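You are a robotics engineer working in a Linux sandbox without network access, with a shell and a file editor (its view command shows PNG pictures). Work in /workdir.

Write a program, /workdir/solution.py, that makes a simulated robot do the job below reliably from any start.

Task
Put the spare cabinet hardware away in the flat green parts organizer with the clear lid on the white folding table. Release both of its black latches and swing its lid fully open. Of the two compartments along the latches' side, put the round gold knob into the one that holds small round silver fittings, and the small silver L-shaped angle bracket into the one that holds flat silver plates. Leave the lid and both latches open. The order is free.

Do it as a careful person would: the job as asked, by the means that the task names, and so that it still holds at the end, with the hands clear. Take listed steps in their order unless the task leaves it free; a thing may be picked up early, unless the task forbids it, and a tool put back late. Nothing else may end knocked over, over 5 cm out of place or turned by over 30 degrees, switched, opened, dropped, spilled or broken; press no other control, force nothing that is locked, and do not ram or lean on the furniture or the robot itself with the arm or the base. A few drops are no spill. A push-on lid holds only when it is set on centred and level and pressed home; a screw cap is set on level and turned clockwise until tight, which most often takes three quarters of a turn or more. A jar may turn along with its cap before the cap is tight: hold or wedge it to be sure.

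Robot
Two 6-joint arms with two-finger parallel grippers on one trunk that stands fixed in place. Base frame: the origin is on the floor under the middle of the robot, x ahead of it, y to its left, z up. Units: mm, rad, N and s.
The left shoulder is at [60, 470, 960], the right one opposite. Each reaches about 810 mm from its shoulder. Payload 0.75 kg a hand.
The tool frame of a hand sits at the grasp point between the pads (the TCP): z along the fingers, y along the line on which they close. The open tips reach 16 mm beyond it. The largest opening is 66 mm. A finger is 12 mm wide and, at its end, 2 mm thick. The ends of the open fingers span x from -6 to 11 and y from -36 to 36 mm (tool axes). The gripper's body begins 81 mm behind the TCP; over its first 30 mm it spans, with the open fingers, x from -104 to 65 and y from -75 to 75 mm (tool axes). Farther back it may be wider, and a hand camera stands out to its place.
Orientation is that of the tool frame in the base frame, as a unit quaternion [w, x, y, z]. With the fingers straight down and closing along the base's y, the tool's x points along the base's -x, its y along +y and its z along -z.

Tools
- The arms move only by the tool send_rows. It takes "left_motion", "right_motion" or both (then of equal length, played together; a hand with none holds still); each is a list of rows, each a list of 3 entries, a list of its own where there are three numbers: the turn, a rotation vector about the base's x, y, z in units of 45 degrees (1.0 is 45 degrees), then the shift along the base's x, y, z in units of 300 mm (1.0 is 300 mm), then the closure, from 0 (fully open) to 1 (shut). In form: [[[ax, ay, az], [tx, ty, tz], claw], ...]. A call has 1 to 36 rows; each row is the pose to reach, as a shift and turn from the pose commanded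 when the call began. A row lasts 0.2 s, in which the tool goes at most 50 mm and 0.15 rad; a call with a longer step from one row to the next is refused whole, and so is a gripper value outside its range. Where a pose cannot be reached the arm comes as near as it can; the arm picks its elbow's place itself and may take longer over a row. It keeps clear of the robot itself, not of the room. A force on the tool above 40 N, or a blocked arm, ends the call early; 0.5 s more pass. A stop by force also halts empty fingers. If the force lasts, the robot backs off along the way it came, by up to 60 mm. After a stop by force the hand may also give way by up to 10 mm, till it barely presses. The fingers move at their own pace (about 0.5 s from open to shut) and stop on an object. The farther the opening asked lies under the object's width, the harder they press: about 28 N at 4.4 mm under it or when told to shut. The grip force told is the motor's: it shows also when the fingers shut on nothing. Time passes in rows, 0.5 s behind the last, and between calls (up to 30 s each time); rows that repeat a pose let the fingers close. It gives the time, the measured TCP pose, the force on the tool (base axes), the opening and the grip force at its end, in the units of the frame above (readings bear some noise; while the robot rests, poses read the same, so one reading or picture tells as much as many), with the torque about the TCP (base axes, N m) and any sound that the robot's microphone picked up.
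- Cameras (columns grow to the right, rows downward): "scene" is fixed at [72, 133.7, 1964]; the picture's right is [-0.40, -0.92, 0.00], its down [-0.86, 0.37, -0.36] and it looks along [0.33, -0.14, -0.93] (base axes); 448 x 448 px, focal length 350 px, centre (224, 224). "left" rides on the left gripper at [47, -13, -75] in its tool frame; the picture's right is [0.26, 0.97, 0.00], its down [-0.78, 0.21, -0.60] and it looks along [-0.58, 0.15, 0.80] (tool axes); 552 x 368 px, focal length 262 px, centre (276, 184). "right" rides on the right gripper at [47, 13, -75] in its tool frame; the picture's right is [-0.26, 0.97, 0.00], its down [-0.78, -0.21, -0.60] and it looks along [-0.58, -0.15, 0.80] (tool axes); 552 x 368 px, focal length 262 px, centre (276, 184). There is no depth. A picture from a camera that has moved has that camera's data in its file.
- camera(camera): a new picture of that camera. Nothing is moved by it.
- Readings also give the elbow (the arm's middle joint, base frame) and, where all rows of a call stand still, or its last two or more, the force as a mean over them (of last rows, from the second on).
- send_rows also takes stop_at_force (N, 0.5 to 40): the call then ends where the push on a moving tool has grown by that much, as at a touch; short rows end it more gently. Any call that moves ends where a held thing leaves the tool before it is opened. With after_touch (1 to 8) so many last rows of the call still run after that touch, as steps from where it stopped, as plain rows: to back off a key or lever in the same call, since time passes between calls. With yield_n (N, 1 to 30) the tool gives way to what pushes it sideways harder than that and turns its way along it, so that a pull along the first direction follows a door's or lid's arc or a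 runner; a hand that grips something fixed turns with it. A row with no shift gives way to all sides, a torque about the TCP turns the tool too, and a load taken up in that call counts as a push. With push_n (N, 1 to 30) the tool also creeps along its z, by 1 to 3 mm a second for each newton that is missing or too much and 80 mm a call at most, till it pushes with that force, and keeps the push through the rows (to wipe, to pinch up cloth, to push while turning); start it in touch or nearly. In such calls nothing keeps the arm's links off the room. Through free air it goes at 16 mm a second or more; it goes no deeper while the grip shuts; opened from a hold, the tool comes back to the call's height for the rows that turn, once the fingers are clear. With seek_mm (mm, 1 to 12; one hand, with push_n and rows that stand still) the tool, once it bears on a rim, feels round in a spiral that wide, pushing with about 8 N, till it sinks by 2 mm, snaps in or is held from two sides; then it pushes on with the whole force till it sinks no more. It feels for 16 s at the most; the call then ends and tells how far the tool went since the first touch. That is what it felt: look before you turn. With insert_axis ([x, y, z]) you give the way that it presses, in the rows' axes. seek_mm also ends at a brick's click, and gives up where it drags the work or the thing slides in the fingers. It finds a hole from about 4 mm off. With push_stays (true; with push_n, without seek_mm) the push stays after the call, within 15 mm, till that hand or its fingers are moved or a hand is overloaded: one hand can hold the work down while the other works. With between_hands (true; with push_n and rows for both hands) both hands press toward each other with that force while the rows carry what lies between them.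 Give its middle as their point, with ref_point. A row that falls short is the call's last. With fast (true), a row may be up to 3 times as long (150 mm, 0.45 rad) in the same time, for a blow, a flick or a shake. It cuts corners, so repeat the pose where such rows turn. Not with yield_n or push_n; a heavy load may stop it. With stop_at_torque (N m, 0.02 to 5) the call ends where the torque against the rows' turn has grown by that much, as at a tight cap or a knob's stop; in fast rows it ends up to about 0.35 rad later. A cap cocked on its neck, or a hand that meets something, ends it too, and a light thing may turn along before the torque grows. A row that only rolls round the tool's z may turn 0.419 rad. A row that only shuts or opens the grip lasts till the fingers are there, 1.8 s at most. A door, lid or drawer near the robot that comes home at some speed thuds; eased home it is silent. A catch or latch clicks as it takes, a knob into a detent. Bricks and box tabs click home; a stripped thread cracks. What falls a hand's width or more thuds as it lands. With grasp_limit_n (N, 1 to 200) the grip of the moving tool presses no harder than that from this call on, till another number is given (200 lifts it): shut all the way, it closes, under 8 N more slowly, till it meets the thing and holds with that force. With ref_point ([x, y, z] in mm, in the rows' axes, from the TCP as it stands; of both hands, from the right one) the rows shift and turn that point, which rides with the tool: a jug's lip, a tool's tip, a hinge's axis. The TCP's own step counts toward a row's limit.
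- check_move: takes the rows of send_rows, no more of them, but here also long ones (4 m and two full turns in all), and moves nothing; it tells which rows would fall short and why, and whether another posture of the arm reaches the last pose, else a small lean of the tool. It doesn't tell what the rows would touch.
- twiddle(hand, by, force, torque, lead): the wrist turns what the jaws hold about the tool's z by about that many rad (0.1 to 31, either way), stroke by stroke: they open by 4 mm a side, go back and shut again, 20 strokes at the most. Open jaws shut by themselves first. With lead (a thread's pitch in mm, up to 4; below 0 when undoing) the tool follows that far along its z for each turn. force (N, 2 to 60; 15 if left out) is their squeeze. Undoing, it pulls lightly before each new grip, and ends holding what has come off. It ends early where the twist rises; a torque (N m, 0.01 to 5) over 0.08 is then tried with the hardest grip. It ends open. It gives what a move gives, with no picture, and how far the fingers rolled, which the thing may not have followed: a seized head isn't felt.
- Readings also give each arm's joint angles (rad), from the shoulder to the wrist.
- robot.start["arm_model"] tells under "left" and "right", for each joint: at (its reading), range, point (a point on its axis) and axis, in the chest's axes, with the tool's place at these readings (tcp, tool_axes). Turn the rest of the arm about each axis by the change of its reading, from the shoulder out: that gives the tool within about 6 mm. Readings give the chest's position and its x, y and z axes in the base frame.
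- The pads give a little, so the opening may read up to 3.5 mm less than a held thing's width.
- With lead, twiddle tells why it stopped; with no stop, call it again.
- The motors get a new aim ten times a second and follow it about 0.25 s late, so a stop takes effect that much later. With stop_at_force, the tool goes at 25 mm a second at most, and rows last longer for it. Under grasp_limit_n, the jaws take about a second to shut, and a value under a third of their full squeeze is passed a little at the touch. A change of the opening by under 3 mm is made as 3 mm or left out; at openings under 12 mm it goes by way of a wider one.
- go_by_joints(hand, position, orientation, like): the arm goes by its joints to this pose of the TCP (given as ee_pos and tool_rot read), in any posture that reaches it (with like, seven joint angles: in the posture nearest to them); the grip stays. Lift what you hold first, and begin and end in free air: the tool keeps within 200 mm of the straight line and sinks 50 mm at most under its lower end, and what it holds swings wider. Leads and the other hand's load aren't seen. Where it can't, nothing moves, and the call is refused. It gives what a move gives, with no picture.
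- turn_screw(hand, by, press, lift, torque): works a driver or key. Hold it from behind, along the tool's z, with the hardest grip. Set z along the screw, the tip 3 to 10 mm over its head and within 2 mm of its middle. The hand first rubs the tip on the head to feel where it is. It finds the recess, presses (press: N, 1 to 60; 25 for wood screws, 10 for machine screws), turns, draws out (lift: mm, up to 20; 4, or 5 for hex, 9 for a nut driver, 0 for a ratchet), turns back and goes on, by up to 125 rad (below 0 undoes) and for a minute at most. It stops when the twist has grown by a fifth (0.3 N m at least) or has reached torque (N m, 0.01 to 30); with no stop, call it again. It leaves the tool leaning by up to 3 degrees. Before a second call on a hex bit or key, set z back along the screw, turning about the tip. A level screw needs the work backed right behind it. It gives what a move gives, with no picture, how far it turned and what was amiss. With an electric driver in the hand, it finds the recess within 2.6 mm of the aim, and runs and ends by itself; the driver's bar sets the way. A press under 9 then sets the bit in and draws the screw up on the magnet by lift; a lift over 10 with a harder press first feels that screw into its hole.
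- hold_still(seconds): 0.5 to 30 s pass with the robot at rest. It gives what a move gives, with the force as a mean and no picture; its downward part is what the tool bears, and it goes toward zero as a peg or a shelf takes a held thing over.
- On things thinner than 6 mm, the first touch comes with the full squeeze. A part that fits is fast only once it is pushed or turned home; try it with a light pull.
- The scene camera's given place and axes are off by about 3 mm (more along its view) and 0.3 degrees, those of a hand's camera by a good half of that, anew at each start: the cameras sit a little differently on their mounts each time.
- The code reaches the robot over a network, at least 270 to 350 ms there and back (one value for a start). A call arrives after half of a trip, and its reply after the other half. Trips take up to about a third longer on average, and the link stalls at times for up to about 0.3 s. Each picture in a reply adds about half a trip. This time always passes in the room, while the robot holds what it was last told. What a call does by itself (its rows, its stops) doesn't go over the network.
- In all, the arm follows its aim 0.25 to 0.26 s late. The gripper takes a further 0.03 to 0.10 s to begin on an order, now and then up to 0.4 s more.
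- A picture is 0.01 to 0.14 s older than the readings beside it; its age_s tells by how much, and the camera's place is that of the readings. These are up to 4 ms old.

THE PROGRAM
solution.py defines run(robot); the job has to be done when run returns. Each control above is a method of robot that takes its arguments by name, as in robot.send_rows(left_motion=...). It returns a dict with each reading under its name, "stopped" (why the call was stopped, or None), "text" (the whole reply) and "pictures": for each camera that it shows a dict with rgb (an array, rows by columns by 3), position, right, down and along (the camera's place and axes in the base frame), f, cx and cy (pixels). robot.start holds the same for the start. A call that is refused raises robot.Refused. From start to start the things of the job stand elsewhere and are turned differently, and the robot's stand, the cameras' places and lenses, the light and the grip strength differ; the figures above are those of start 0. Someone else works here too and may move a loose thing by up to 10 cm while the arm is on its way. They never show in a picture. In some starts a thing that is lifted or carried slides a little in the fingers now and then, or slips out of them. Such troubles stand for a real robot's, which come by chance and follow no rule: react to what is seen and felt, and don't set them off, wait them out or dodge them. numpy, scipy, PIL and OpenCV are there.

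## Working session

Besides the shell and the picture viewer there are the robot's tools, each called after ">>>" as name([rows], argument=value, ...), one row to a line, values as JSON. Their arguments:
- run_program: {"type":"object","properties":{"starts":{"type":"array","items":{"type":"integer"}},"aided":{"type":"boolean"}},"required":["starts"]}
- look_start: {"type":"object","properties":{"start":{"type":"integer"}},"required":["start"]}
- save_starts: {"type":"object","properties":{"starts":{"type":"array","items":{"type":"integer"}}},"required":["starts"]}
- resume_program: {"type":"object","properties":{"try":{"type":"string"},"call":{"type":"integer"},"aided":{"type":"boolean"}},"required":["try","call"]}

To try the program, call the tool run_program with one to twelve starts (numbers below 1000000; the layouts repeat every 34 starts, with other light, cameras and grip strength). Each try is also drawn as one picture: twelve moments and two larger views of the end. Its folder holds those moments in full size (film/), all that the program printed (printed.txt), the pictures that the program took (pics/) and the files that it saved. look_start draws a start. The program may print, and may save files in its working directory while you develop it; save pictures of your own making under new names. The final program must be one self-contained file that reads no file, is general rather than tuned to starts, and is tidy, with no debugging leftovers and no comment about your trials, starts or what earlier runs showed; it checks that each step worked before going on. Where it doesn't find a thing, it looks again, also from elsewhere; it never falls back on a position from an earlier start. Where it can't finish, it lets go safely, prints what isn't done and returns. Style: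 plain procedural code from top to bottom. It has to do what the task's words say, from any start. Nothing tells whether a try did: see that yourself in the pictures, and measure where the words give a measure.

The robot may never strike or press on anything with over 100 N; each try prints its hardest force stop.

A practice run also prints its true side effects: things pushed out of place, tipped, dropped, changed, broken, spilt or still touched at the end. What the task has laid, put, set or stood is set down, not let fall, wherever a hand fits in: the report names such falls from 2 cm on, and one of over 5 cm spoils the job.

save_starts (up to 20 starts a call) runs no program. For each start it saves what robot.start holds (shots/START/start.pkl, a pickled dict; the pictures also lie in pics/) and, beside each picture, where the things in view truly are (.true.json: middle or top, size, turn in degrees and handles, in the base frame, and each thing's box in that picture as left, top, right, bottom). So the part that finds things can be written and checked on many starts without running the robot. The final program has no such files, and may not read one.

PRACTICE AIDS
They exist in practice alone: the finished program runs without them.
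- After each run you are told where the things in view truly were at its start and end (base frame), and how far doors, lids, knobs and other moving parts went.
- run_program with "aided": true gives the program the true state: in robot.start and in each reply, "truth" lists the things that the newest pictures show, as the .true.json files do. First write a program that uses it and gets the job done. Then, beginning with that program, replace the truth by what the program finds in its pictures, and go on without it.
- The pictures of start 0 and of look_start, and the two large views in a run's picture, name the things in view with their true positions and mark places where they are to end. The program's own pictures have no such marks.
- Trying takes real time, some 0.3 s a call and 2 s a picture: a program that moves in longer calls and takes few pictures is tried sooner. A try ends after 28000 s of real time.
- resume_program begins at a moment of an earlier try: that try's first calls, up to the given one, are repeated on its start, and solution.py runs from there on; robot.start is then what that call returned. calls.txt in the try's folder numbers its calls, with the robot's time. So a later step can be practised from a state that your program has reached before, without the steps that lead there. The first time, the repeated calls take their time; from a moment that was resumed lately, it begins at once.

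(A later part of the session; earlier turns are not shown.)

```bash
cd /workdir && ls runs/085_start4088 runs/085_start4088/film && grep -n "" runs/085_start4088/calls.txt | awk -F: '{print}' | grep -n -i -E "stop|4[1-5][0-9]\.[0-9]" | head -40 | cut -c1-260; cat src/8_carry.py
```

```text
runs/085_start4088:
calls.txt
film
film.png
latch057.pkl
latch066.pkl
latch082.pkl
latch091.pkl
latch163.pkl
latch172.pkl
latch176.pkl
latch185.pkl
log.txt
pics
place012.pkl
printed.txt
solution.py
spot008.pkl
spot095.pkl
spot122.pkl
spot124.pkl
spot126.pkl
spot133.pkl
start.pkl

runs/085_start4088/film:
00_0s.png
01_46s.png
02_118s.png
03_150s.png
04_180s.png
05_255s.png
06_365s.png
07_489s.png
08_574s.png
09_601s.png
10_604s.png
11_606s.png
200:200:200 414.2 s send_rows
201:201:201 414.5 s camera
202:202:202 416.1 s send_rows
203:203:203 417.3 s send_rows
204:204:204 418.4 s send_rows
205:205:205 418.7 s camera
206:206:206 420.1 s send_rows
207:207:207 421.4 s send_rows
208:208:208 422.5 s send_rows
209:209:209 424.1 s send_rows
210:210:210 425.2 s send_rows
211:211:211 427.1 s send_rows
212:212:212 428.1 s go_by_joints
213:213:213 429.1 s send_rows
214:214:214 430.8 s send_rows
215:215:215 431.9 s go_by_joints
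216:216:216 432.9 s send_rows
217:217:217 434.5 s send_rows
218:218:218 435.6 s go_by_joints
219:219:219 436.6 s send_rows
220:220:220 438.1 s send_rows
221:221:221 439.1 s go_by_joints
222:222:222 440.6 s send_rows
223:223:223 442.0 s send_rows
224:224:224 443.4 s send_rows
225:225:225 444.7 s send_rows
226:226:226 445.8 s send_rows
227:227:227 446.8 s send_rows
228:228:228 448.1 s go_by_joints
229:229:229 452.2 s send_rows
230:230:230 453.3 s go_by_joints
231:231:231 454.4 s send_rows


# ---------------------------------------------------------------- the knob and the bracket

YAWS = np.radians(np.arange(0, 360, 15))


def lying(shape, period, half, height, grip, width, turns=12, scatter=0):
    """A way in which a thing may lie: its looks and the yaw after which they repeat, its size, and its pinch."""
    return SimpleNamespace(shape=shape, period=period, low=[-half[0], -half[1], 0], high=[*half, height],
                           grip=grip, width=width, turns=turns, scatter=scatter)


def loose_things():
    """The two things to put away."""
    knob = SimpleNamespace(name="knob", ways=24, rest=6, side=1, lies=[
        lying(KNOB, 0.001, [13, 13], 27, grip=[0, 0, 23], width=31, turns=1)])
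    bracket = SimpleNamespace(name="bracket", ways=2, rest=12, side=-1, lies=[
        lying(BRACKET, 2 * np.pi, [20, 15], 40, grip=[-19, 0, 27], width=2),
        lying(TENT, np.pi, [15, 28], 29, grip=[0, 0, 26], width=30),
        lying(TIPPED, 2 * np.pi, [20, 20], 30, grip=[-19, 7, 24], width=2, turns=1200, scatter=28)])
    for thing in (knob, bracket):
        thing.spot, thing.lie, thing.levels = None, thing.lies[0], [TABLE]
        thing.seen_elsewhere = thing.cornered = thing.parked = False
    return [knob, bracket]


def thing_box(thing):
    return box(thing.spot[:3], turn(Z, thing.spot[3]), thing.lie.low, thing.lie.high)


def other_things(thing):
    return [thing_box(other) for other in now.things if other is not thing and other.spot is not None]


def standing(thing, spot):
    """The thing as it would be at another spot."""
    return SimpleNamespace(**{**vars(thing), "spot": spot})


def corners_of(thing):
    return placed(block(thing.lie.low, thing.lie.high), thing.spot)


def spot_in(view, thing, radius):
    """Look for a thing in a picture, within a radius of where it was. Returns whether it is found.

    Only a close view of the whole thing tells whether it has tipped over since it was seen last.
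    """
    centre = now.origin if thing.spot is None else thing.spot[:3]
    view = without(view, grown(driver_boxes(), 30))

    def search(lie, level):
        def allowed(points):
            in_reach = (points[..., 0] > now.edge - 15) & (points[..., 0] < now.edge + 320)
            there = off_organizer(points) & in_reach if level == TABLE else ~off_organizer(points)
            return there & (norm(points[..., :2] - centre[:2]) < radius)

        return locate([view], lie.shape, allowed, lie.turns, 8, level, lie.scatter)

    found, least = None, 170
    for lie in thing.lies if view.close and thing.spot is not None else [thing.lie]:
        if found and lie.scatter:
            break
        spot, area = max((search(lie, level) for level in thing.levels), key=lambda fit: fit[1])
        note('spot', thing.name, spot, area, 'tipped' * bool(lie.scatter), 'tent' * (lie.shape is TENT))
        dump_spot(view, thing, radius)
        whole = np.all(np.abs(project(view, placed(block(lie.low, lie.high), spot)) - view.size / 2) < view.size / 2)
        if area > least and (whole or lie is thing.lies[0]):
            found, least = (spot, lie), area + 80
    if found:
        spot, thing.lie = found
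        if thing.spot is not None:
            spot[3] += thing.lie.period * np.round((thing.spot[3] - spot[3]) / thing.lie.period)
        thing.spot, thing.levels = spot, [spot[2]]
    return bool(found)


def peer(thing, place, distance, radii):
    """Look for a thing from above a place, in widening circles round where it was. Returns whether it is found."""
    hand, inside = "left" if place[1] > -60 else "right", not off_organizer(place)
    take_turn(hand)
    goal = plan_view(hand, np.append(place[:2], RIM if inside else TABLE), distance, between=inside)
    if goal is None:
        return False
    travel(hand, goal, 0)
    view = look(hand)
    return any(spot_in(view, thing, radius) for radius in radii)


def overhung(thing):
    """Whether a latch or the lid may hide a thing where it was seen last."""
    if thing.spot is None or thing.levels != [TABLE]:
        return False
    return box_gap(np.linspace(thing.spot[:3], thing.spot[:3] + 90 * Z, 5), organizer_boxes()).min() < 25


def find(thing, view):
    """Find a thing in a scene picture, or else by sweeping round its place, or its fellow's, with a hand's camera."""
    if spot_in(view, thing, 350 if thing.spot is None else 130):
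        return
    known = [other.spot[:3] for other in [thing] + now.things if other.spot is not None]
    centre = known[0] if known else now.origin + TABLE * Z
    places = np.stack(grid([now.edge + 70, now.edge + 220], centre[1] + np.arange(-480, 481, 160), [TABLE]), -1)
    places = [centre] * 2 * (thing.spot is not None) + list(places[off_organizer(places)])
    if max(thing.levels) > TABLE:
        places += list(at(*grid([-75, 75], [-57, 57], [TABLE])))
    for k, place in enumerate(sorted(places, key=lambda place: norm(place - centre))):
        if peer(thing, place, 260 + 50 * (k % 2), [80, 400]) or k == 1 and overhung(thing):
            return
    raise Trouble(f"the {thing.name} isn't found")


def plan_grasp(hand, thing, tilt, others):
    """A way to come down on a thing with the fingers leaning by `tilt` about the line on which they close.

    Between the case's walls, or where the thing is cornered, the hand opens less, leans farther and passes closer.
    """
    inside = thing.spot[2] == FLOOR
    leans = np.arange(-30, 31, 10) if inside or thing.cornered else [0, -12, 12]
    opening, spare = (thing.lie.width + 11, -2) if inside or thing.cornered else (thing.lie.width + 25, 4)
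    heading, lean = grid(np.arange(thing.ways) * 2 * np.pi / thing.ways, leans)
    R = tool_axes(thing.spot[3] + heading, np.radians(tilt)) @ turn(X, np.radians(lean))
    back, tall, up = -R[:, :, 2], obstacles(thing.spot[2]), (105 if inside else 55) * Z
    if not inside and box_gap(np.linspace(corners_of(thing), corners_of(thing) + up, 6)[1:], tall).min() < 3:
        return None
    p = placed(thing.lie.grip, thing.spot) + np.stack([50 * back + up - 30 * Z, 40 * back, 0 * back, 0 * back + up], 1)
    q = solve(hand, p, R[:, None])
    cost = strain(q).max(1) + np.abs(q[:, 0, 5]) + 3 * np.abs(q[:, 0, 3]) + 8 * np.maximum(q[:, 0, 4] - 1.7, 0)
    k = np.flatnonzero(continuous(q))
    gap = np.minimum(room_gap(hand, q[k], opening, tall + others).min(1) - spare,
                     room_gap(hand, q[k], opening, neighbour_boxes(35) + organizer_boxes(), FINGERS).min(1) - 6)
    if not np.any(gap > 0):
        return None
    cost[k] += np.where(gap > 0, np.maximum(14 - gap, 0), np.inf) + 0.7 * np.abs(lean[k])
    k = k[np.argmin(cost[k])]
    return SimpleNamespace(cost=cost[k], hand=hand, p=p[k], R=R[k], opening=opening)


def plan_release(grasp, thing, goal, others):
    """A way to set a grasped thing down as it lay. A goal gives places, and a dislike for each place and yaw."""
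    hand, boxes, opening = grasp.hand, obstacles(goal.level) + others, thing.lie.width + 14
    corners = corners_of(thing) - thing.spot[:3]
    k, yaw = grid(range(len(goal.places)), YAWS)
    spin, places = turn(Z, yaw - thing.spot[3]), goal.places[k]
    R = spin @ grasp.R
    back = np.array([45, 20, 0])[:, None] * (Z - R[:, None, :, 2])
    p = (places + apply(spin, placed(thing.lie.grip, thing.spot) - thing.spot[:3]))[:, None] + back
    q = solve(hand, p, R[:, None])
    cost = (goal.dislike + 0 * YAWS).ravel() + strain(q).max(1) + np.abs(q[:, 0, 5]) + 3 * np.abs(q[:, 0, 3])
    cost[~continuous(q)] = np.inf
    held = (places[:, None] + corners @ inverse(spin))[:, None] + back[:, :, None]

    def clear(i):
        return ((room_gap(hand, q[i], opening, boxes).min(1) > 7) & (box_gap(held[i], boxes).min((1, 2)) > 9)
                & (room_gap(hand, q[i], opening, neighbour_boxes(35) + organizer_boxes(), FINGERS).min(1) > 7))

    k = first_that(cost, clear)
    if k is None:
        return None
    return plan_of(hand, cost[k], p[k], R[k], spot=np.array([*places[k, :2], goal.level, yaw[k]]))


def plan_carry(thing, goal, others):
    """The cheapest pair of a grasp and a release."""
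    best = None
    for tilt in sorted(range(-48, 49, 8), key=abs):
        for hand in HANDS:
            cost = 0.012 * tilt ** 2
            grasp = plan_grasp(hand, thing, tilt, others) if best is None or cost < best.cost else None
            release = grasp and plan_release(grasp, thing, goal, others)
            if release:
                cost += grasp.cost + release.cost
                best = best_of([best, SimpleNamespace(cost=cost, hand=hand, grasp=grasp, release=release)])
    return best


def compartment(thing):
    """The goal of setting a thing into its compartment."""
    u, v, drop = grid([-24, 0, 24], [-14, 0, 14], [0, 10, 24])
    return SimpleNamespace(places=at(74.5 + u, 57 * thing.side + v, FLOOR + thing.rest + drop), level=FLOOR,
                           dislike=(0.2 * np.hypot(u, v) + 0.08 * drop ** 2 + 0.03 * np.abs(u * v))[:, None])


def in_compartment(thing):
    return np.all(np.abs((thing.spot[:3] - at(74.5, 57 * thing.side, FLOOR)) @ now.axes) < [74, 56, 1])


def lid_top():
    """The goal of setting a thing on the shut lid, where both hands get at it."""
    places = at(*grid(np.arange(-120, 101, 30), np.arange(-84, 85, 28), [LID_TOP]))
    dislike = np.max([norm(places - SHOULDER[hand]) for hand in HANDS], 0) / 3
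    return SimpleNamespace(places=places, level=LID_TOP, dislike=dislike[:, None] - dislike.min())


def pick(thing, grasp):
    """Close in on a thing by the hand's camera, pinch it and lift it. Returns whether it is in the hand."""
    hand, planned, lie = grasp.hand, thing.spot, thing.lie

    def path():
        spin = turn(Z, thing.spot[3] - planned[3])
        return solve(hand, (grasp.p - planned[:3]) @ spin.T + thing.spot[:3], spin @ grasp.R, 1)

    def shifted():
        return norm(thing.spot[:3] - planned[:3]) > 14 or np.cos(thing.spot[3] - planned[3]) < 0.93

    above = path()[:1]
    travel(hand, above[0], 1 - grasp.opening / 66)
    for step, radius in ((1, 110), (2, 25)):
        missing = not spot_in(look(hand), thing, radius) and not thing.seen_elsewhere
        if missing or shifted() or thing.lie is not lie or np.isnan(path()).any():
            follow(hand, above)
            if missing:
                find(thing, track(4))
                thing.seen_elsewhere = peer(thing, thing.spot[:3], 230, [30]) or not shifted()
            return False
        if step == 2:
            settle(hand, path()[1])
        follow(hand, np.linspace(joints(hand), path()[step], 3)[1:])
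        settle(hand, path()[step], 2.5)
    tell(hand, 'at thing')
    grip(hand, 0)
    tell(hand, 'gripped')
    now.loaded[hand], thing.seen_elsewhere, thing.taken_from = thing, False, path()[3]
    if holds(hand):
        follow(hand, path()[3:])
    if holds(hand):
        return True
    note('NOT HELD', bool(now.loaded[hand]))
    lost(thing, hand)
    grip(hand, grasp.opening)
    rise(hand, grasp.p[3, 2] + 10 - pose(hand)[0][2])
    find(thing, track(4))
    return False


def holds(hand):
    """Whether a hand still has its load: empty fingers shut all the way."""
    return bool(now.loaded[hand]) and width(hand) > 0.4


def lost(thing, hand):
    """A thing has left the hand: it lies somewhere below."""
    thing.spot = np.array([*pose(hand)[0][:2], TABLE, thing.spot[3]])
    thing.levels, now.loaded[hand] = [TABLE, LID_TOP if lid_is_shut() else FLOOR], None
    note('LOST', thing.name, pose(hand)[0])


def put(thing, release):
    """Take the held thing to its place and let go of it there. Returns whether it is seen to lie there."""
    hand, done = release.hand, 0
    travel(hand, path_of(release)[0])
    if holds(hand) and release.spot[2] > TABLE:
        sight(hand, 2)
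    path = path_of(release)
    while holds(hand) and done < len(path):
        if follow(hand, path[done, None]):
            settle(hand, path[done], 2.5)
        done += 1
    arrived, now.loaded[hand] = holds(hand), None
    tell(hand, 'put')
    if arrived:
        grip(hand, max(thing.lie.width, width(hand)) + 14)
        thing.spot, thing.levels = release.spot, [release.spot[2]]
    else:
        lost(thing, hand)
    anchor(hand)
    if done > 1:
        follow(hand, path[done - 2::-1])
    spy(hand)
    if not arrived:
        find(thing, track(4))
    elif not spot_in(look(hand), thing, 50) and not spot_in(track(4), thing, 50):
        print(f"The {thing.name} isn't seen where it was set down.")
    return arrived


def draw_out(thing):
    """Draw a thing out of a corner of the case toward the compartment's middle, under the shut fingertips."""
    top = thing.spot[:3] + thing.lie.high[2] * Z
    way = at(*np.sign((top - now.origin) @ now.axes)[:2] * [75, 57], top[2]) - top
    plan = plan_stroke(top + np.array([80 * Z, 10 * Z + 4 * unit(way), way, way + 80 * Z]), obstacles(FLOOR), 1)
    if plan is None:
        return
    take_turn(plan.hand)
    travel(plan.hand, plan.path[0], 1)
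    follow(plan.hand, plan.path[1:2])
    settle(plan.hand, plan.path[1])
    tell(plan.hand, 'over')
    if nudge(plan.hand, rows=12, **pressing(4)):
        nudge(plan.hand, way, rows=10, **pressing(4))
    tell(plan.hand, 'drawn')
    rise(plan.hand, 80)
    find(thing, track(4))


def carry(thing, goal_of):
    """Take a thing to a goal. Returns False if no hand can."""
    for _ in range(8):
        plan = plan_carry(thing, goal_of(), other_things(thing))
        if plan is None:
            return False
        note('carry', thing.name, plan.hand, plan.cost, tilt_of(plan.grasp.R), plan.release.spot)
        take_turn(plan.hand)
        if pick(thing, plan.grasp) and put(thing, plan.release):
            return True
    raise Trouble(f"the {thing.name} can't be picked up")
```

View /workdir/runs/085_start4088/film.png

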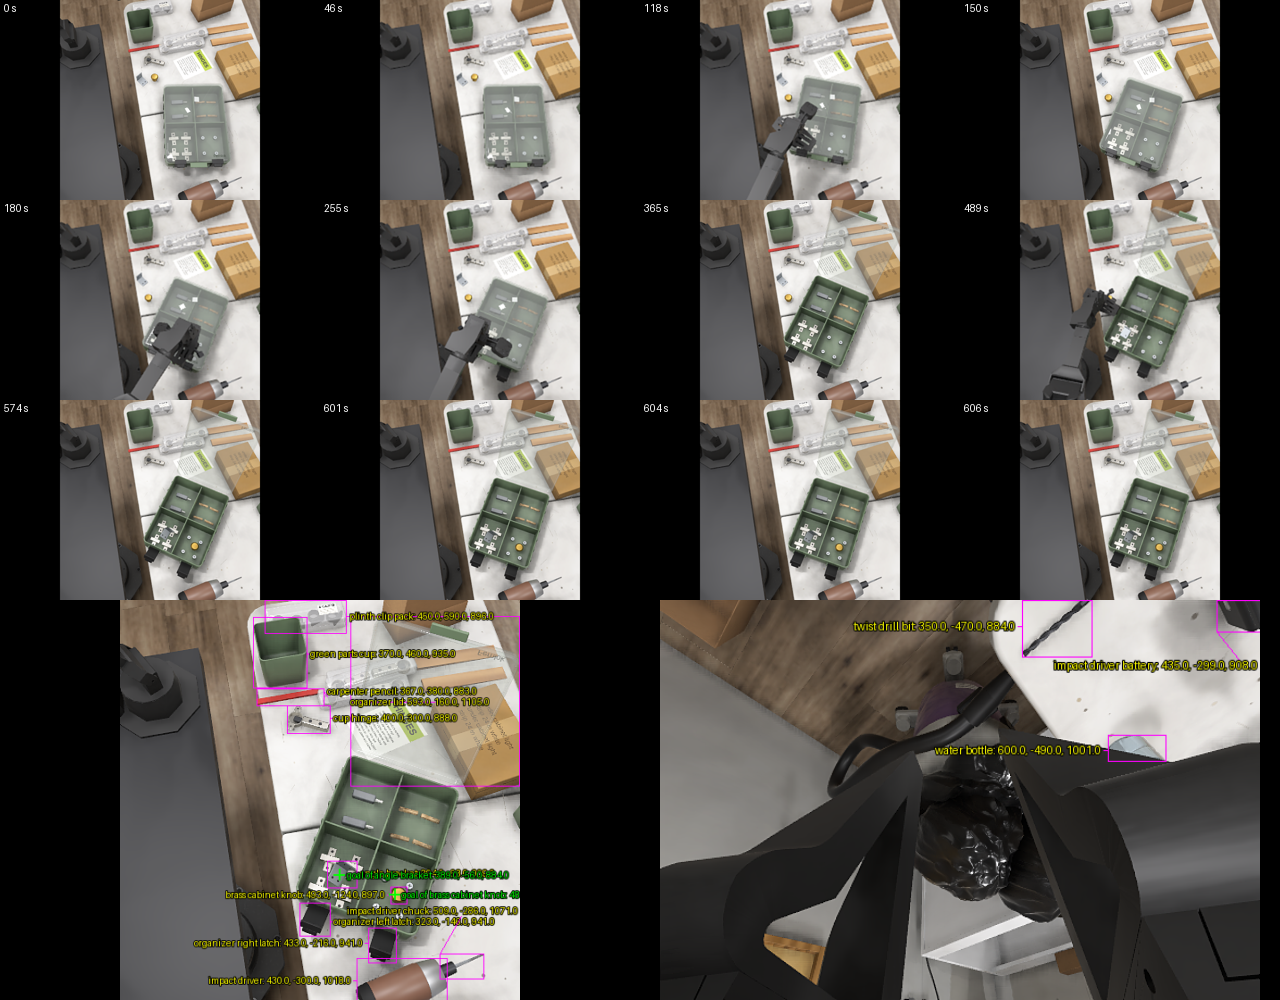

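```bash
cd /workdir && cat src/9a_room.py src/9b_main.py; ls runs/085_start4088/pics | sed -n '1,200p' | tr '\n' ' '
```

```text
# ---------------------------------------------------------------- making room

GYRATION = 125.0
OPEN = dict(lid=FULLY_OPEN, latch={-1: 60, 1: 60})


def offset_to(origin, axes):
    """Shift, and turn in degrees, from the organizer's pose to another one."""
    return origin - now.origin, np.degrees(rotvec(axes @ now.axes.T)[2])


def shifted_by(shift, spin):
    """The organizer's pose after a shift and a turn in rad."""
    return dict(origin=now.origin + shift, axes=turn(Z, spin) @ now.axes)


def case_gap():
    """Clearance between the case, with its latches, and the tall things."""
    case = at(*grid(np.arange(-166, 175, 17), np.arange(-121, 122, 22), [900, 960]))
    latches = at(*grid([174 + 0.55 * max(now.latch.values())], np.arange(-85, 86, 17), [945]))
    return box_gap(np.vstack([case, latches]), neighbour_boxes()[1:]).min()


def lid_gap(angle):
    lid = np.stack(grid(np.arange(-160, 170, 12), np.arange(-120, 121, 12), [LID_TOP]), -1)
    return box_gap(on_lid(lid, [angle]), neighbour_boxes()[1:]).min()


def swing_gap():
    """Clearance between the tall things and the lid, on the rest of its way and fully open."""
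    edges = np.stack(grid(np.arange(-160, 170, 12), [-120, 120], [LID_TOP - 11]), -1)
    way = on_lid(edges, np.arange(FULLY_OPEN, now.lid - 1, -2.5)[1:].tolist() + [FULLY_OPEN])
    return min(lid_gap(FULLY_OPEN), box_gap(way, neighbour_boxes()[1:]).min() + 4)


def gap_after(shift, spin):
    return supposing(lambda: min(case_gap(), lid_gap(now.lid)), **shifted_by(shift, spin))


def next_leg(shift, yaw):
    """The first leg of a slide: where the straight way is tight, the turn is made at a place with more room."""
    goal = np.array([shift[0], shift[1], GYRATION * np.radians(yaw)])
    need = min(gap_after(shift, np.radians(yaw)), 8 if lid_is_shut() else 20) - 2
    places = [distance * turn(Z, k * np.pi / 6) @ X for distance in (25, 45, 65, 85) for k in range(12)]

    def cost(way):
        legs = list(zip([0 * Z] + way, way))
        poses = np.concatenate([np.linspace(a, b, int(norm(b - a) / 14) + 2)[1:] for a, b in legs])
        tight = sum(max(need - gap_after(p * [1, 1, 0], p[2] / GYRATION), 0) for p in poses)
        overhang = now.edge + 70 - now.origin[0] - poses[:, 0].min()
        return sum(10 + 0.15 * norm(b - a) for a, b in legs) + 1.5 * tight + 2 * max(overhang, 0)

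    ways = [[goal], [goal * Z, goal]] + [[place, place + goal * Z, goal] for place in places]
    leg = min(ways, key=cost)[0]
    leg /= max(1, abs(np.degrees(leg[2] / GYRATION)) / 25, norm(leg[:2]) / 70)
    note('leg', leg @ now.axes)
    return leg * [1, 1, 0], leg[2] / GYRATION


def plan_drag(hand, origin, axes):
    """A point by which a hand can draw the organizer toward a pose.

    Under fingertips on the shut lid it swings round like a trailer. Pinched by a divider, it can also be
    turned with the hand, as far as the grip is firm.
    """
    shut, (shift, yaw) = lid_is_shut(), offset_to(origin, axes)
    if shut:
        u, v, z = grid(np.arange(-125, 126, 25), np.arange(-90, 91, 30), [LID_TOP])
        R = attitudes(40, 10, 8)
        i, k = grid(range(len(u)), range(len(R)))
        R = R[k]
    else:
        u, v, z = np.array([[u, 0, 926] for u in (-90, -65, -35, 35, 75, 115)]
                           + [[-2, v, 926] for v in (-82, -35, 35, 82)]).T
        i, tilt, sense = grid(range(len(u)), np.radians(np.arange(-40, 41, 10)), [0, np.pi])
        R = tool_axes(rotvec(now.axes)[2] + sense + np.pi / 2 * (v[i] == 0), tilt)
    start = at(u, v, z)
    way, arm = origin + np.stack([u, v, z], -1) @ axes.T - start, start - at(0, 0, z)
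    spin = np.cross(arm, way)[:, 2] / (GYRATION ** 2 + norm(arm) ** 2)
    forced = (0 if shut else now.firmness) * (np.radians(yaw) - spin)
    spin, twist = spin + forced, (not shut) * (spin + forced)
    glide = way + arm - apply(turn(Z, spin), arm)
    cost = np.hypot(norm(glide - shift), GYRATION * (spin - np.radians(yaw))) + 0.2 * GYRATION * np.abs(forced)
    cost -= 0.03 * (arm * unit(way + 1e-6)).sum(-1)
    for share in (0.5, 1):
        cost += [1.5 * max(8 - gap_after(share * a, share * b), 0) for a, b in zip(glide, spin)]
    cost[np.minimum(start, start + way)[:, 0] < now.edge + 15] = np.inf
    R = turn(Z, twist[:, None] * [0, 0, 1, 1])[i] @ R[:, None]
    p = on_tip(np.stack([start + 55 * Z, start, start + way, start + way + 55 * Z], 1)[i], R)
    q = solve(hand, p, R)
    cost = cost[i] + 0.004 * tilt_of(R[:, 0]) ** 2 + strain(q).max(1) + np.abs(q[:, 0, 5] - joints(hand)[5])
    cost[~continuous(q)] = np.inf

    def clear(j):
        centres, radii = body(hand, q[j], 30)
        # At the end of the way, the organizer and its lid have moved along.
        from_end = centres[:, 2:] - now.origin - glide[i[j], None, None]
        centres[:, 2:] = now.origin + from_end @ turn(Z, spin[i[j], None])
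        return ((room_gap(hand, q[j], 30, neighbour_boxes()).min(1) > 18)
                & ((box_gap(centres, organizer_boxes()) - radii)[..., FINGERS:].min((1, 2)) > 12))

    k = first_that(cost, clear)
    if k is not None:
        return plan_of(hand, cost[k], p[k], R[k], way=p[k, 2] - p[k, 1],
                       twist=twist[i[k]], glide=glide[i[k]], spin=spin[i[k]])
    return None


def plan_leg(shift, spin):
    """The drag that gains most for its cost: over a whole leg of a slide, or over a part of it."""
    best = None
    for share in (1, 0.6, 0.3):
        if best is None or best.cost > 15 / share:
            plan = best_of(plan_drag(hand, **shifted_by(share * shift, share * spin)) for hand in HANDS)
            if plan is not None:
                plan.cost = (plan.cost + 10) / share
            best = best_of([best, plan])
    return best


def drag(plan):
    """Press on the lid, or pinch a divider, and move the hand until it has gone the planned way."""
    hand, shut = plan.hand, lid_is_shut()
    options = pressing(9) if shut else {}
    travel(hand, path_of(plan)[0], 1 if shut else 1 - 30 / 66)
    follow(hand, path_of(plan, 4 * Z)[1:2])
    nudge(hand, rows=6, claw=1, **options)
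    goal, attitude = pose(hand)[0] + plan.way, turn(Z, plan.twist) @ pose(hand)[1]
    tell(hand, 'drag')
    for _ in range(4):
        way = (goal - pose(hand)[0]) * [1, 1, 0]
        twist = 0 if shut else rotvec(attitude @ pose(hand)[1].T)[2]
        size = norm(way) + GYRATION * abs(twist)
        if size < 3 or width(hand) > 5.5 or not nudge(hand, way, twist * Z, int(size / 8) + 2, **options):
            break
    tell(hand, 'dragged')
    if width(hand) > 5.5:
        now.firmness = 0.3
    if not shut:
        nudge(hand, rows=2, claw=1 - 30 / 66)
    shift_organizer(*plan.glide[:2], plan.spin)
    rise(hand, 55)
    if not shut:
        sight_from_above(look("scene"), 8, 0.6)


def slide(origin, axes, far_enough=lambda: False):
    """Slide the organizer over the table to a pose, in moderate steps, for as long as it follows."""
    (shift, yaw), stalls = offset_to(origin, axes), 0
    for _ in range(5 + int(abs(yaw) / 15 + norm(shift) / 50)):
        note('slide left', shift @ now.axes, yaw)
        if norm(shift) < 5 and abs(yaw) < 2.5 or far_enough() or stalls > 1:
            return
        plan = plan_leg(*next_leg(shift, yaw))
        if plan is None:
            return
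        take_turn(plan.hand)
        drag(plan)
        track(8)
        spy('scene')
        before, (shift, yaw) = (shift, yaw), offset_to(origin, axes)
        stalls += norm(shift - before[0]) < 3.5 and abs(yaw - before[1]) < 1.5


def cost_of(plans):
    plan = best_of(plans)
    return np.inf if plan is None else plan.cost


def standing_costs():
    """Costs of the organizer's pose as such: near the tall things, the table's edge, or far from its home."""
    gap = case_gap()
    yield np.inf if gap < 4 else max(14 - gap, 0)
    gap = swing_gap()
    yield 1.2 * max(22 - gap, 0) + 6 * max(8 - gap, 0)
    yield 3 * max(now.edge + 75 - now.origin[0], 0)
    shift, yaw = offset_to(*now.home)
    yield 0.5 * max(norm(shift) - 30, 0) + max(abs(yaw) - 15, 0)


def release_cost(thing, hand):
    """Least cost for a hand of setting a thing into its compartment, wherever it may come from."""
    best = np.inf
    for tilt in (0, 16, -16, 32, -32, 40, -40):
        if 0.012 * tilt ** 2 < best:
            grasp = SimpleNamespace(hand=hand, R=tool_axes(thing.spot[3], np.radians(tilt)))
            best = min(best, 0.012 * tilt ** 2 + cost_of([plan_release(grasp, thing, compartment(thing), [])]))
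    return best


def in_the_way(thing):
    return thing.spot[2] == LID_TOP or box_gap(corners_of(thing), case_boxes()).min() < 14


def working_costs():
    """Costs of the steps that are left, with the organizer where it stands."""
    yield from standing_costs()
    for side in now.latch:
        if now.latch[side] < LATCH_OPEN:
            yield 2 * max(now.edge - 12 - at(130, side * LATCH_V, 0)[0], 0)
            yield cost_of(plan_spread(hand, side) for hand in HANDS)
    if lid_is_shut():
        yield cost_of(plan_lift(hand) for hand in HANDS)
    for thing in now.things:
        yield 15 * in_the_way(thing)
        yield supposing(lambda: min(release_cost(thing, hand) + 25 * (norm(thing.spot[:3] - SHOULDER[hand]) > 640)
                                    for hand in HANDS), **OPEN)
    if now.lid < FULLY_OPEN - 3:
        yield supposing(lambda: 0.2 * cost_of(plan_swing(hand) for hand in HANDS), lid=max(now.lid, 20))


def best_pose(costs, per_degree=0.4):
    """The pose near its home at which some costs, and that of sliding the organizer there, are least."""
    def total(origin, axes, bound):
        shift, yaw = offset_to(origin, axes)
        value = 12 * (origin is not now.origin) + 0.12 * norm(shift) + per_degree * abs(yaw)

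        def add_up(value=value):
            for cost in costs():
                value += cost
                if value >= bound:
                    break
            return value

        return value if value >= bound else supposing(add_up, origin=origin, axes=axes)

    best = total(now.origin, now.axes, np.inf), now.origin, now.axes
    rounds = [(grid([0, 22, 38, 56], np.arange(0, 360, 45), [0, -14, 14, -28, 28]), now.home),
              (grid([40, 68], np.arange(0, 360, 45), [-42, 42, -56, 56]), now.home),
              (grid([12], np.arange(0, 360, 45), [0]), best[1:]),
              (grid([0, 9], np.arange(0, 360, 60), [0, -6, 6]), None)]
    for moves, centre in rounds:
        origin, axes = centre or best[1:]
        for distance, heading, yaw in sorted(zip(*moves), key=lambda move: abs(move[2])):
            if distance or not heading:
                trial = origin + distance * turn(Z, np.radians(heading)) @ axes[:, 0], turn(Z, np.radians(yaw)) @ axes
                best = min(best, (total(*trial, best[0]), *trial), key=lambda found: found[0])
    note('best pose', best[0], (best[1] - now.home[0]) @ now.home[1], np.degrees(rotvec(best[2] @ now.home[1].T)[2]))
    return best[1:]


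def table_views(hand):
    """Close views of the table on a hand's own side; they are taken once."""
    if hand not in now.table_views:
        now.table_views[hand] = []
        take_turn(hand)
        for x in (120, 250):
            goal = plan_view(hand, np.array([now.edge + x, SHOULDER[hand][1], TABLE]), 380,
                             extra=lambda R: 60 * np.abs(apply(R, mount(hand)[1][:, 0])[:, 0]))
            if goal is not None:
                travel(hand, goal, 0)
                now.table_views[hand].append(look(hand))
    return now.table_views[hand]


def bare_places(views):
    """Places on the table, and a dislike for each: how far from bare it looks, and how near unknown things are."""
    x, y = np.meshgrid(np.arange(now.edge - 20, now.edge + 480, 3.0), np.arange(-900, 900, 3.0))
    points = np.stack([x, y, 0 * x + TABLE], -1)
    known = grown(organizer_boxes() + neighbour_boxes()[1:], 20)
    marked, coloured = np.full(x.shape, np.nan), np.zeros(x.shape)
    for view in views:
        pixels, seen = project(view, points), in_sight(without(view, known), points)
        light, colour = sample(view.light, pixels), 1 - sample(tint(view, "white"), pixels)
        rough = np.abs(cv2.GaussianBlur(light, (0, 0), 0.7) - cv2.GaussianBlur(light, (0, 0), 4))
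        marked = np.where(seen, np.fmax(marked, np.maximum(colour, np.clip(rough / 0.06 - 0.5, 0, 1))), marked)
        coloured = np.maximum(coloured, seen * colour)

    def disc(size):
        return cv2.getStructuringElement(cv2.MORPH_ELLIPSE, (size, size))

    def distance_to(patches, size):
        patches = cv2.morphologyEx(np.uint8(patches & (x > now.edge + 30)), cv2.MORPH_OPEN, disc(size))
        return 3 * cv2.distanceTransform(1 - patches, cv2.DIST_L2, 3)

    share = cv2.filter2D(np.nan_to_num(marked, nan=1), -1, disc(19) / disc(19).sum())
    large = distance_to(coloured > 0.9, 19)
    small = distance_to(cv2.blur(np.nan_to_num(marked), (3, 3)) > 0.65, 3)
    dislike = (150 * share + 0.4 * np.maximum(130 - large, 0) + 0.2 * np.maximum(46 - small, 0) ** 2
               + 0.4 * np.maximum(now.edge + 65 - x, 0))
    dislike[(share > 0.2) | (x < now.edge + 35)] = np.inf
    return points[::3, ::3].reshape(-1, 3), dislike[::3, ::3].ravel()


def delivery_cost(thing, others, final):
    """Cost of putting a thing away once the organizer is in its final state, which must leave the thing alone."""
    def question():
        return np.inf if in_the_way(thing) else min(cost_of([plan_carry(thing, compartment(thing), others)]), 200)

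    return supposing(question, **final)


def parking(thing, place, others, final):
    """The goal of setting a thing on a place on the table, turned so that it can be put away from there."""
    yaws = YAWS[::3 if thing.lie.turns > 1 else len(YAWS)]
    costs = [min(delivery_cost(standing(thing, np.append(place, yaw)), others, final), 1000) for yaw in yaws]
    return SimpleNamespace(places=place[None], level=TABLE,
                           dislike=np.interp(YAWS, yaws, costs, period=2 * np.pi)[None])


def transfer_cost(thing, goal, others):
    """Cost of bringing a thing to a goal on the table: at once, or by way of the lid."""
    cost = cost_of([plan_carry(thing, goal, others)])
    if np.isinf(cost) and lid_is_shut() and thing.spot[2] == TABLE:
        lid = lid_top()
        halfway = standing(thing, np.array([*lid.places[lid.dislike.argmin(), :2], LID_TOP, thing.spot[3]]))
        cost = 25 + cost_of([plan_carry(halfway, goal, others)])
    return cost


def better_place(thing, view, final):
    """The cost of putting a thing away by way of the best bare place on the table, and that goal."""
    releases = {hand: supposing(lambda: release_cost(thing, hand), **final) for hand in HANDS}
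    hands = [hand for hand in HANDS if releases[hand] < min(releases.values()) + 25]
    places, cost = bare_places([view] + [close for hand in hands for close in table_views(hand)])
    dump('place', view=view, thing=thing, final=final)
    others = other_things(thing)
    room = np.minimum(box_gap(places + 70 * Z, organizer_boxes()), box_gap(places + 20 * Z, others) - 10)
    room = np.minimum(room, supposing(lambda: box_gap(places + 70 * Z, organizer_boxes()), **final))
    over = supposing(lambda: box_gap(places + 220 * Z, organizer_boxes() + neighbour_boxes()[1:]), **final)
    cost += 0.5 * np.maximum(70 - room, 0) + 0.3 * np.maximum(110 - over, 0) + 0.03 * norm(places - thing.spot[:3])
    cost[room < 40] = np.inf
    least = cost + np.min([releases[hand] + 0.2 * np.maximum(norm(places - SHOULDER[hand]) - 540, 0)
                           for hand in HANDS], 0)
    best = np.inf, None
    for _ in range(24):
        k = np.argmin(least)
        if least[k] >= best[0]:
            break
        goal = parking(thing, places[k], others, final)
        if cost[k] + goal.dislike.min() < best[0]:
            best = min(best, (cost[k] + transfer_cost(thing, goal, others), goal), key=lambda found: found[0])
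        least[norm(places - places[k]) < 40] = np.inf
    note('better place', thing.name, best[0], best[1] and best[1].places[0], best[1] and best[1].dislike[0, ::3])
    return best


def back_off(thing):
    """Slide the organizer away from a thing that it keeps the hands from."""
    def costs():
        yield next(standing_costs())
        yield np.inf if box_gap(corners_of(thing), case_boxes()).min() < 10 else 0
        if lid_is_shut():
            yield 2 * cost_of(plan_grasp(hand, thing, tilt, other_things(thing))
                              for hand in HANDS for tilt in (0, -16, 16))
        else:
            yield from standing_costs()
            yield cost_of([plan_carry(thing, compartment(thing), other_things(thing))])

    slide(*best_pose(costs))


def clear_away(thing, final):
    """Move a thing that would be in the organizer's way, or out of reach, to a better place."""
    for _ in range(5):
        cost = delivery_cost(thing, other_things(thing), final)
        note('delivery', thing.name, cost)
        if cost < (200 if thing.parked else 50):
            return
        value, goal = better_place(thing, track(4), final)
        if value >= cost:
            break
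        thing.parked = carry(thing, lambda: goal)
        if not thing.parked and not (lid_is_shut() and carry(thing, lid_top)):
            back_off(thing)
    if thing.spot[2] == LID_TOP:
        raise Trouble(f"the {thing.name} can't be taken off the lid")


def make_room():
    """Bring the organizer, and the things beside it, to where the steps that are left can be done."""
    shut_if_ajar()
    view = track(8)
    for thing in now.things:
        find(thing, view)
    origin, axes = best_pose(working_costs)
    if lid_is_shut():
        for thing in now.things:
            clear_away(thing, dict(origin=origin, axes=axes, **OPEN))
    slide(origin, axes)


# ---------------------------------------------------------------- the job

def seen_floor(view, side):
    """Points just over a front compartment's floor that a picture shows past the walls."""
    points = at(*grid(np.arange(20, 131, 2.0), side * np.arange(16, 99, 2.0), [FLOOR + 8]))
    rim = (on_level(view, project(view, points), RIM) - at(74.5, 57 * side, RIM)) @ now.axes
    return points[in_sight(view, points) & np.all(np.abs(rim[:, :2]) < [71, 54], -1)]


def tell_compartments(view):
    """The plates cover much more of their compartment's floor with silver than the round fittings do."""
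    silver = {}
    for side in (-1, 1):
        shine = sample(view.light - 3 * view.green, project(view, seen_floor(view, side)))
        silver[side] = np.percentile(shine, 78) - np.percentile(shine, 45) if len(shine) > 300 else 0
    knob, bracket = now.things
    bracket.side = max(silver, key=silver.get)
    knob.side = -bracket.side
    note('silver', silver[-1], silver[1])


def put_away(thing):
    """Carry a thing to its compartment; where no hand can, look at it closely, and then make it easier to get at."""
    for attempt in range(7):
        thing.cornered = attempt > 2
        carried = carry(thing, lambda: compartment(thing))
        if in_compartment(thing):
            now.things = [other for other in now.things if other is not thing]
            return
        if carried:
            continue
        if attempt == 0:
            peer(thing, thing.spot[:3], 230, [40, 130])
        elif thing.spot[2] == FLOOR:
            draw_out(thing)
        elif attempt % 2:
            clear_away(thing, {})
        else:
            back_off(thing)
    raise Trouble(f"no hand can bring the {thing.name} to its compartment")


def out_of_place(margin):
    shift, yaw = offset_to(*(now.home or (now.origin, now.axes)))
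    return bool(norm(shift) > 50 - margin or abs(yaw) > 30 - 0.7 * margin)


def set_back():
    """Slide the organizer back if it has got too far from its home; each new try counts less on turning it."""
    def costs():
        yield from standing_costs()
        shift, yaw = offset_to(*now.home)
        yield 10 * max(norm(shift) - 34, 0) + 10 * max(abs(yaw) - 20, 0)

    for per_degree in (1.4, 4, 8):
        if now.home is not None:
            track(6)
            note('home', offset_to(*now.home)[0] @ now.axes, offset_to(*now.home)[1])
        if not out_of_place(6):
            return
        shut_if_ajar()
        slide(*best_pose(costs, per_degree), lambda: not out_of_place(9) and lid_gap(now.lid) > 5)


def check_lid():
    """The lid may have sunk back since it was opened; then it is pushed over again."""
    before, angle = now.lid, see_lid(12) or see_lid(FULLY_OPEN)
    now.lid = before if angle is None else min(angle, FULLY_OPEN)
    if now.lid < OPEN_ENOUGH:
        raise Trouble("the lid hasn't stayed open")
    if now.lid < min(before - 2, FULLY_OPEN - 3.5):
        open_lid()


def get_bearings():
    """Find the organizer and what stands round it, and keep its pose as its home."""
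    view = look("scene")
    if not find_organizer(view):
        if not search_organizer():
            raise Trouble("the organizer isn't found")
        view = track(10)
    survey(view, now.beside)
    now.home = now.origin, now.axes


def do_job():
    """Do whatever is left of the job."""
    if now.home is None:
        get_bearings()
    if len(now.things) == 2:
        tell_compartments(track(4))
    if lid_is_shut() and min(now.latch.values()) < 30:
        make_room()
        for side in (1, -1):
            if now.latch[side] < 30:
                open_latch(side)
    if now.lid < OPEN_ENOUGH:
        make_room()
        open_lid()
    view = track(4)
    if len(now.things) == 2:
        tell_compartments(view)
    for thing in now.things:
        find(thing, view)
    for thing in sorted(now.things, key=lambda thing: delivery_cost(thing, other_things(thing), {})):
        put_away(thing)
    for closely in (True, False):
        check_latches(closely)
        set_back()
    check_lid()
    track(4)


def let_go(hand):
    """Set down whatever a hand holds, if it can where it took it; open the fingers and lift them clear."""
    thing = now.loaded[hand]
    if thing:
        with suppress(Trouble):
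            travel(hand, thing.taken_from)
        nudge(hand, (TABLE - pose(hand)[0][2]) * Z, stop_at_force=15)
        lost(thing, hand)
    nudge(hand, rows=3, claw=max(1 - (width(hand) + 16) / 66, 0))
    rise(hand, max(1040 - pose(hand)[0][2], 0))


def left_undone():
    left = [f"the {thing.name} isn't put away" for thing in now.things]
    left += ["a latch isn't open" for angle in now.latch.values() if angle < 35]
    left += ["the lid isn't fully open"] * bool(now.lid < OPEN_ENOUGH)
    return left + ["the organizer isn't back in its place"] * out_of_place(2)


def set_up(robot):
    now.robot, now.reading = robot, robot.start
    now.offset, now.bias = ({hand: np.zeros(size) for hand in HANDS} for size in (3, 6))
    now.adrift, now.calibrated, now.loaded = (dict.fromkeys(HANDS, value) for value in (False, False, None))
    now.aim, now.claw = {hand: joints(hand) for hand in HANDS}, dict.fromkeys(HANDS, 0.0)
    now.latch, now.lid, now.things, now.table_views = {-1: 0.0, 1: 0.0}, 0.0, loose_things(), {}
    now.origin, now.axes, now.home, now.firmness = 0 * Z, np.eye(3), None, 1.0
    now.edge, now.driver, now.cup = 150.0, None, None
    now.random = np.random.default_rng(0)
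    now.beside = view_of("left", robot.start["pictures"]["left"])


def run(robot):
    set_up(robot)
    dev_start(robot)
    for step in [do_job] * 4 + [set_back] * 2:
        try:
            step()
            break
        except Exception as trouble:
            say(f"Setback: {trouble}.")
            dev_trace()
            for hand in HANDS:
                with suppress(robot.Refused):
                    let_go(hand)
    for what in left_undone():
        say(f"Not done: {what}.")
    dev_end()
000_left.json 000_left.png 000_right.json 000_right.png 000_scene.json 000_scene.png 001_scene.json 001_scene.png 005_scene.json 005_scene.png 006_scene.json 006_scene.png 007_scene.json 007_scene.png 009_right.json 009_right.png 012_right.json 012_right.png 014_right.json 014_right.png 018_left.json 018_left.png 021_left.json 021_left.png 023_left.json 023_left.png 042_left.json 042_left.png 043_left.json 043_left.png 057_scene.json 057_scene.png 058_scene.json 058_scene.png 069_scene.json 069_scene.png 070_scene.json 070_scene.png 081_scene.json 081_scene.png 082_scene.json 082_scene.png 084_right.json 084_right.png 093_right.json 093_right.png 101_right.json 101_right.png 103_right.json 103_right.png 106_right.json 106_right.png 107_right.json 107_right.png 109_right.json 109_right.png 118_right.json 118_right.png 122_right.json 122_right.png 124_right.json 124_right.png 125_right.json 125_right.png 128_right.json 128_right.png 138_right.json 138_right.png 145_right.json 145_right.png 147_right.json 147_right.png 150_right.json 150_right.png 151_right.json 151_right.png 153_right.json 153_right.png 160_right.json 160_right.png 165_right.json 165_right.png 167_right.json 167_right.png 168_right.json 168_right.png 170_scene.json 170_scene.png 173_right.json 173_right.png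 175_right.json 175_right.png 186_right.json 186_right.png 192_right.json 192_right.png 194_scene.json 194_scene.png 198_scene.json 198_scene.png 201_scene.json 201_scene.png 202_scene.json 202_scene.png 204_left.json 204_left.png 207_left.json 207_left.png 216_left.json 216_left.png 223_left.json 223_left.png 224_left.json 224_left.png 228_right.json 228_right.png 232_right.json 232_right.png 262_scene.json 262_scene.png 264_right.json 264_right.png 268_right.json 268_right.png 278_right.json 278_right.png 289_right.json 289_right.png 290_right.json 290_right.png 293_scene.json 293_scene.png 295_right.json 295_right.png 296_right.json 296_right.png 298_right.json 298_right.png 305_right.json 305_right.png 309_right.json 309_right.png 311_right.json 311_right.png 312_right.json 312_right.png 315_right.json 315_right.png 316_right.json 316_right.png 318_right.json 318_right.png 325_right.json 325_right.png 329_right.json 329_right.png 331_right.json 331_right.png 332_right.json 332_right.png 334_scene.json 334_scene.png 343_scene.json 343_scene.png 345_scene.json 345_scene.png 346_scene.json 346_scene.png 347_scene.json 347_scene.png 348_scene.json 348_scene.png 349_scene.json 349_scene.png 350_scene.json 350_scene.png 351_scene.json 351_scene.png 352_scene.json 352_scene.png 
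```

```bash
cd /workdir && grep -n "def strain" -A10 src/*.py; cat src/x_aid.py | head -90; cat dev/e34.py; grep -l "travel stopped" runs/0[5-8]*/log.txt | xargs grep -H "travel stopped" | cut -c1-150
```

```text
src/3_plan.py:107:def strain(q):
src/3_plan.py-108-    """Cost of a posture: a nearly straight arm reads large false forces."""
src/3_plan.py-109-    return 40 * np.maximum(0.85 - q[..., 2], 0)
src/3_plan.py-110-
src/3_plan.py-111-
src/3_plan.py-112-def variety(misses, count):
src/3_plan.py-113-    """Random costs, so that a step that has missed is planned differently the next time."""
src/3_plan.py-114-    return 15 * misses * now.random.random(count)
src/3_plan.py-115-
src/3_plan.py-116-
src/3_plan.py-117-def on_tip(point, R):

# ======== dev helpers
import pickle, time
from PIL import Image
np.set_printoptions(precision=1, suppress=True, linewidth=170)
def truth(r,name):
    t=r.get('truth') or []
    if isinstance(t,dict): t=t['things']
    for x in t:
        if x['name']==name: return x
def parts(r):
    return [(x['name'][10:],x.get('now')) if 'now' in x else (x['centre'][:2],x['yaw']) for x in r['truth'] if x['name'].startswith('organizer ') or x['name']=='parts organizer']
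def true_org(r):
    l=truth(r,'organizer lid'); a=np.array(l['axis']); u=unit([-a[1],a[0],0])
    o=np.array(l['pivot'])+161*u; o[2]=0
    return o,np.column_stack([u,np.cross(Z,u),Z])
def snap(c,name):
    r=dict(now.robot.camera(camera=c))
    r['state']={k:v for k,v in now.reading.items() if k not in('pictures','text','truth')}
    pickle.dump(r,open(name+'.pkl','wb')); Image.fromarray(r['pictures'][c]['rgb']).save(name+'.png')
    return r
import builtins
LOG=[]
def print(*a):
    LOG.append(1)
    with open('log.txt','a') as f: builtins.print(*a,file=f)
def say(*a): print(*a); builtins.print(*a)
def begin(robot):
    now.robot, now.reading = robot, robot.start
    now.offset={h:np.zeros(3) for h in HANDS}; now.bias={h:np.zeros(6) for h in HANDS}
    now.aim={h:joints(h) for h in HANDS}; now.claw={h:0. for h in HANDS}; now.adrift={h:False for h in HANDS}; now.edge=260; now.loaded={h:False for h in HANDS}; now.calibrated={h:False for h in HANDS}; now.latch={-1:0.,1:0.}; now.lid=0.; now.cup=now.driver=None
def tell(h,tag=''):
    p,R=pose(h); t=now.reading['text']
    print(tag,h,'t',now.reading['t'],'tip',now.axes.T@(p+R@TIP-now.origin),'F',now.reading[h+'_force'],'w',width(h),now.reading['stopped'] or '', '' if t.startswith('t:') else t.split('t: ')[0], [l for l in t.split('\n') if 'sound' in l] or '')
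def note(*a): print('   ',*[('%.2f'%x if isinstance(x,(float,np.floating)) else np.round(np.array(x,float),2).tolist() if isinstance(x,list) else x) for x in a])
def spy(c='left'):
    if 'truth' not in now.robot.start: return
    r=now.robot.camera(camera=c); out=[]
    for x in r['truth']:
        if x['name'].startswith('organizer ') and 'now' in x: out.append('%s %.0f'%(x['name'][10:],x['now']))
    if truth(r,'organizer lid'):
        o,A=true_org(r); out+=['moved',(o-now.true0[0])@now.true0[1][:,:2],'%.1f'%np.degrees(rotvec(A@now.true0[1].T)[2])]
    print('      TRUE',*out)
def start_up(robot):
    begin(robot)
    if 'truth' in robot.start: now.true0=true_org(robot.start)
    V={c:view_of(c,p) for c,p in robot.start['pictures'].items()}
    find_organizer(V['scene']); survey(V['scene'],V['left'])

def dump_latch(view,side,hand):
    if 'truth' not in now.robot.start: return
    r=now.robot.camera(camera=hand); x=truth(r,'organizer %s latch'%('right' if side>0 else 'left'))
    if x: pickle.dump(dict(view={k:(v.astype('float16') if getattr(v,'size',0)>99 else v) for k,v in vars(view).items()},origin=now.origin,axes=now.axes,side=side,angle=x['now'],latch=dict(now.latch)),open('latch%03d.pkl'%len(LOG),'wb'))

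def dump(name,**more):
    pack=lambda v:SimpleNamespace(**{k:(x.astype('float16') if getattr(x,'size',0)>999 else x) for k,x in vars(v).items()})
    st={k:v for k,v in vars(now).items() if k not in('robot','table_views','reading','last_pic','dumped')}
    st['reading']={k:v for k,v in now.reading.items() if k not in('pictures','truth')}
    st['table_views']={h:[pack(v) for v in vs] for h,vs in now.table_views.items()}
    pickle.dump(dict(state=st,**{k:pack(v) if hasattr(v,'light') else v for k,v in more.items()}),open('%s%03d.pkl'%(name,len(LOG)),'wb'))

def dump_spot(view,thing,radius):
    if 'truth' not in now.robot.start or thing.name!='bracket' or getattr(now,'dumped',None) is view: return
    now.dumped=view
    x=truth(now.last_pic,'angle bracket')
    pickle.dump(dict(view={k:(v.astype('float16') if getattr(v,'size',0)>999 else v) for k,v in vars(view).items()},origin=now.origin,axes=now.axes,edge=now.edge,spot=thing.spot,levels=thing.levels,radius=radius,true=x),open('spot%03d.pkl'%len(LOG),'wb'))

def dev_trace():
    import traceback; print(traceback.format_exc()[-700:])

MODE='situ'; SRC='052_start1046'; SIDE=1; LATCH={-1:0.,1:0.}
def run(robot):
    class W:
        start=pickle.load(open('/workdir/runs/%s/start.pkl'%SRC,'rb'))
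        def __getattr__(s,k): return getattr(robot,k)
        def camera(s,**k): now.last_pic=robot.camera(**k); return now.last_pic
    try:
        set_up(W()); now.true0=true_org(W.start); now.last_pic=W.start
        v=view_of('scene',W.start['pictures']['scene']); find_organizer(v); survey(v,now.beside); now.things=[]
        now.reading=robot.start; hand='right'
        r=robot.camera(camera=hand); now.origin,now.axes=true_org(r); now.true0=true_org(r); now.latch=dict(LATCH)
        now.claw[hand]=1-48/66; now.adrift[hand]=True
        # calibrate roughly: put the read tip where the log said it was
        p,R=pose(hand); now.offset[hand]=at(*TIPWAS)-(p+R@TIP); now.calibrated[hand]=True
        way=unit(R[:,1]*[1,1,0]); way*=np.sign(way@now.axes[:,0]); axis=np.cross(way,Z)
        plan=SimpleNamespace(hand=hand,R=R,way=way); plan.R=turn(axis,np.radians(2.7))@R
        tell(hand,'start %.1f'%lean_of(plan)); spy(hand)
        if MODE=='situ': turn_to_stop(plan,13); spy(hand)
        leave_latch(plan)
        for _ in range(3):
            if MODE=='situ' or _:
                over_latch(plan,SIDE,25); r=robot.camera(camera=hand); z=truth(r,'organizer lid')['centre'][2] if 'centre' in truth(r,'organizer lid') else 0
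                print('lid',truth(r,'organizer lid')); 
                if MODE=='situ' or abs(z-970)<3: break
            else: over_latch(plan,SIDE,25)
            unhook(plan,SIDE,(20,16,24)[_])
    except Exception:
        import traceback; say(traceback.format_exc())
TIPWAS=(138.3,70.4,975.1)
runs/085_start4083/log.txt:travel stopped right t 478.4 tip [244.  -42.6 940.8] F [-12.8, -14.5, -1.4] w 27.2 stopped in row 4 (right hand): the force
runs/085_start4083/log.txt:travel stopped right t 482.6 tip [245.8 -36.5 937.6] F [-22.5, -25.9, -7.7] w 27.2 stopped in row 4 (right hand): the force
runs/085_start4088/log.txt:travel stopped right t 427.1 tip [ -39.9 -186.6  941. ] F [-11.6, -36.0, -6.8] w 28.6 stopped in row 3 (right hand): the fo
runs/085_start4088/log.txt:travel stopped right t 430.8 tip [ -20.2 -175.9  938. ] F [-10.6, -30.2, -5.0] w 28.6 stopped in row 3 (right hand): the fo
runs/085_start4088/log.txt:travel stopped right t 434.5 tip [ -40.6 -185.   944.5] F [0.8, 5.6, 6.0] w 28.6 stopped in row 3 (right hand): the force o
runs/085_start4088/log.txt:travel stopped right t 452.2 tip [ -10.4 -180.6  932.5] F [-11.3, -35.2, -9.4] w 45.1 stopped in row 3 (right hand): the fo
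```

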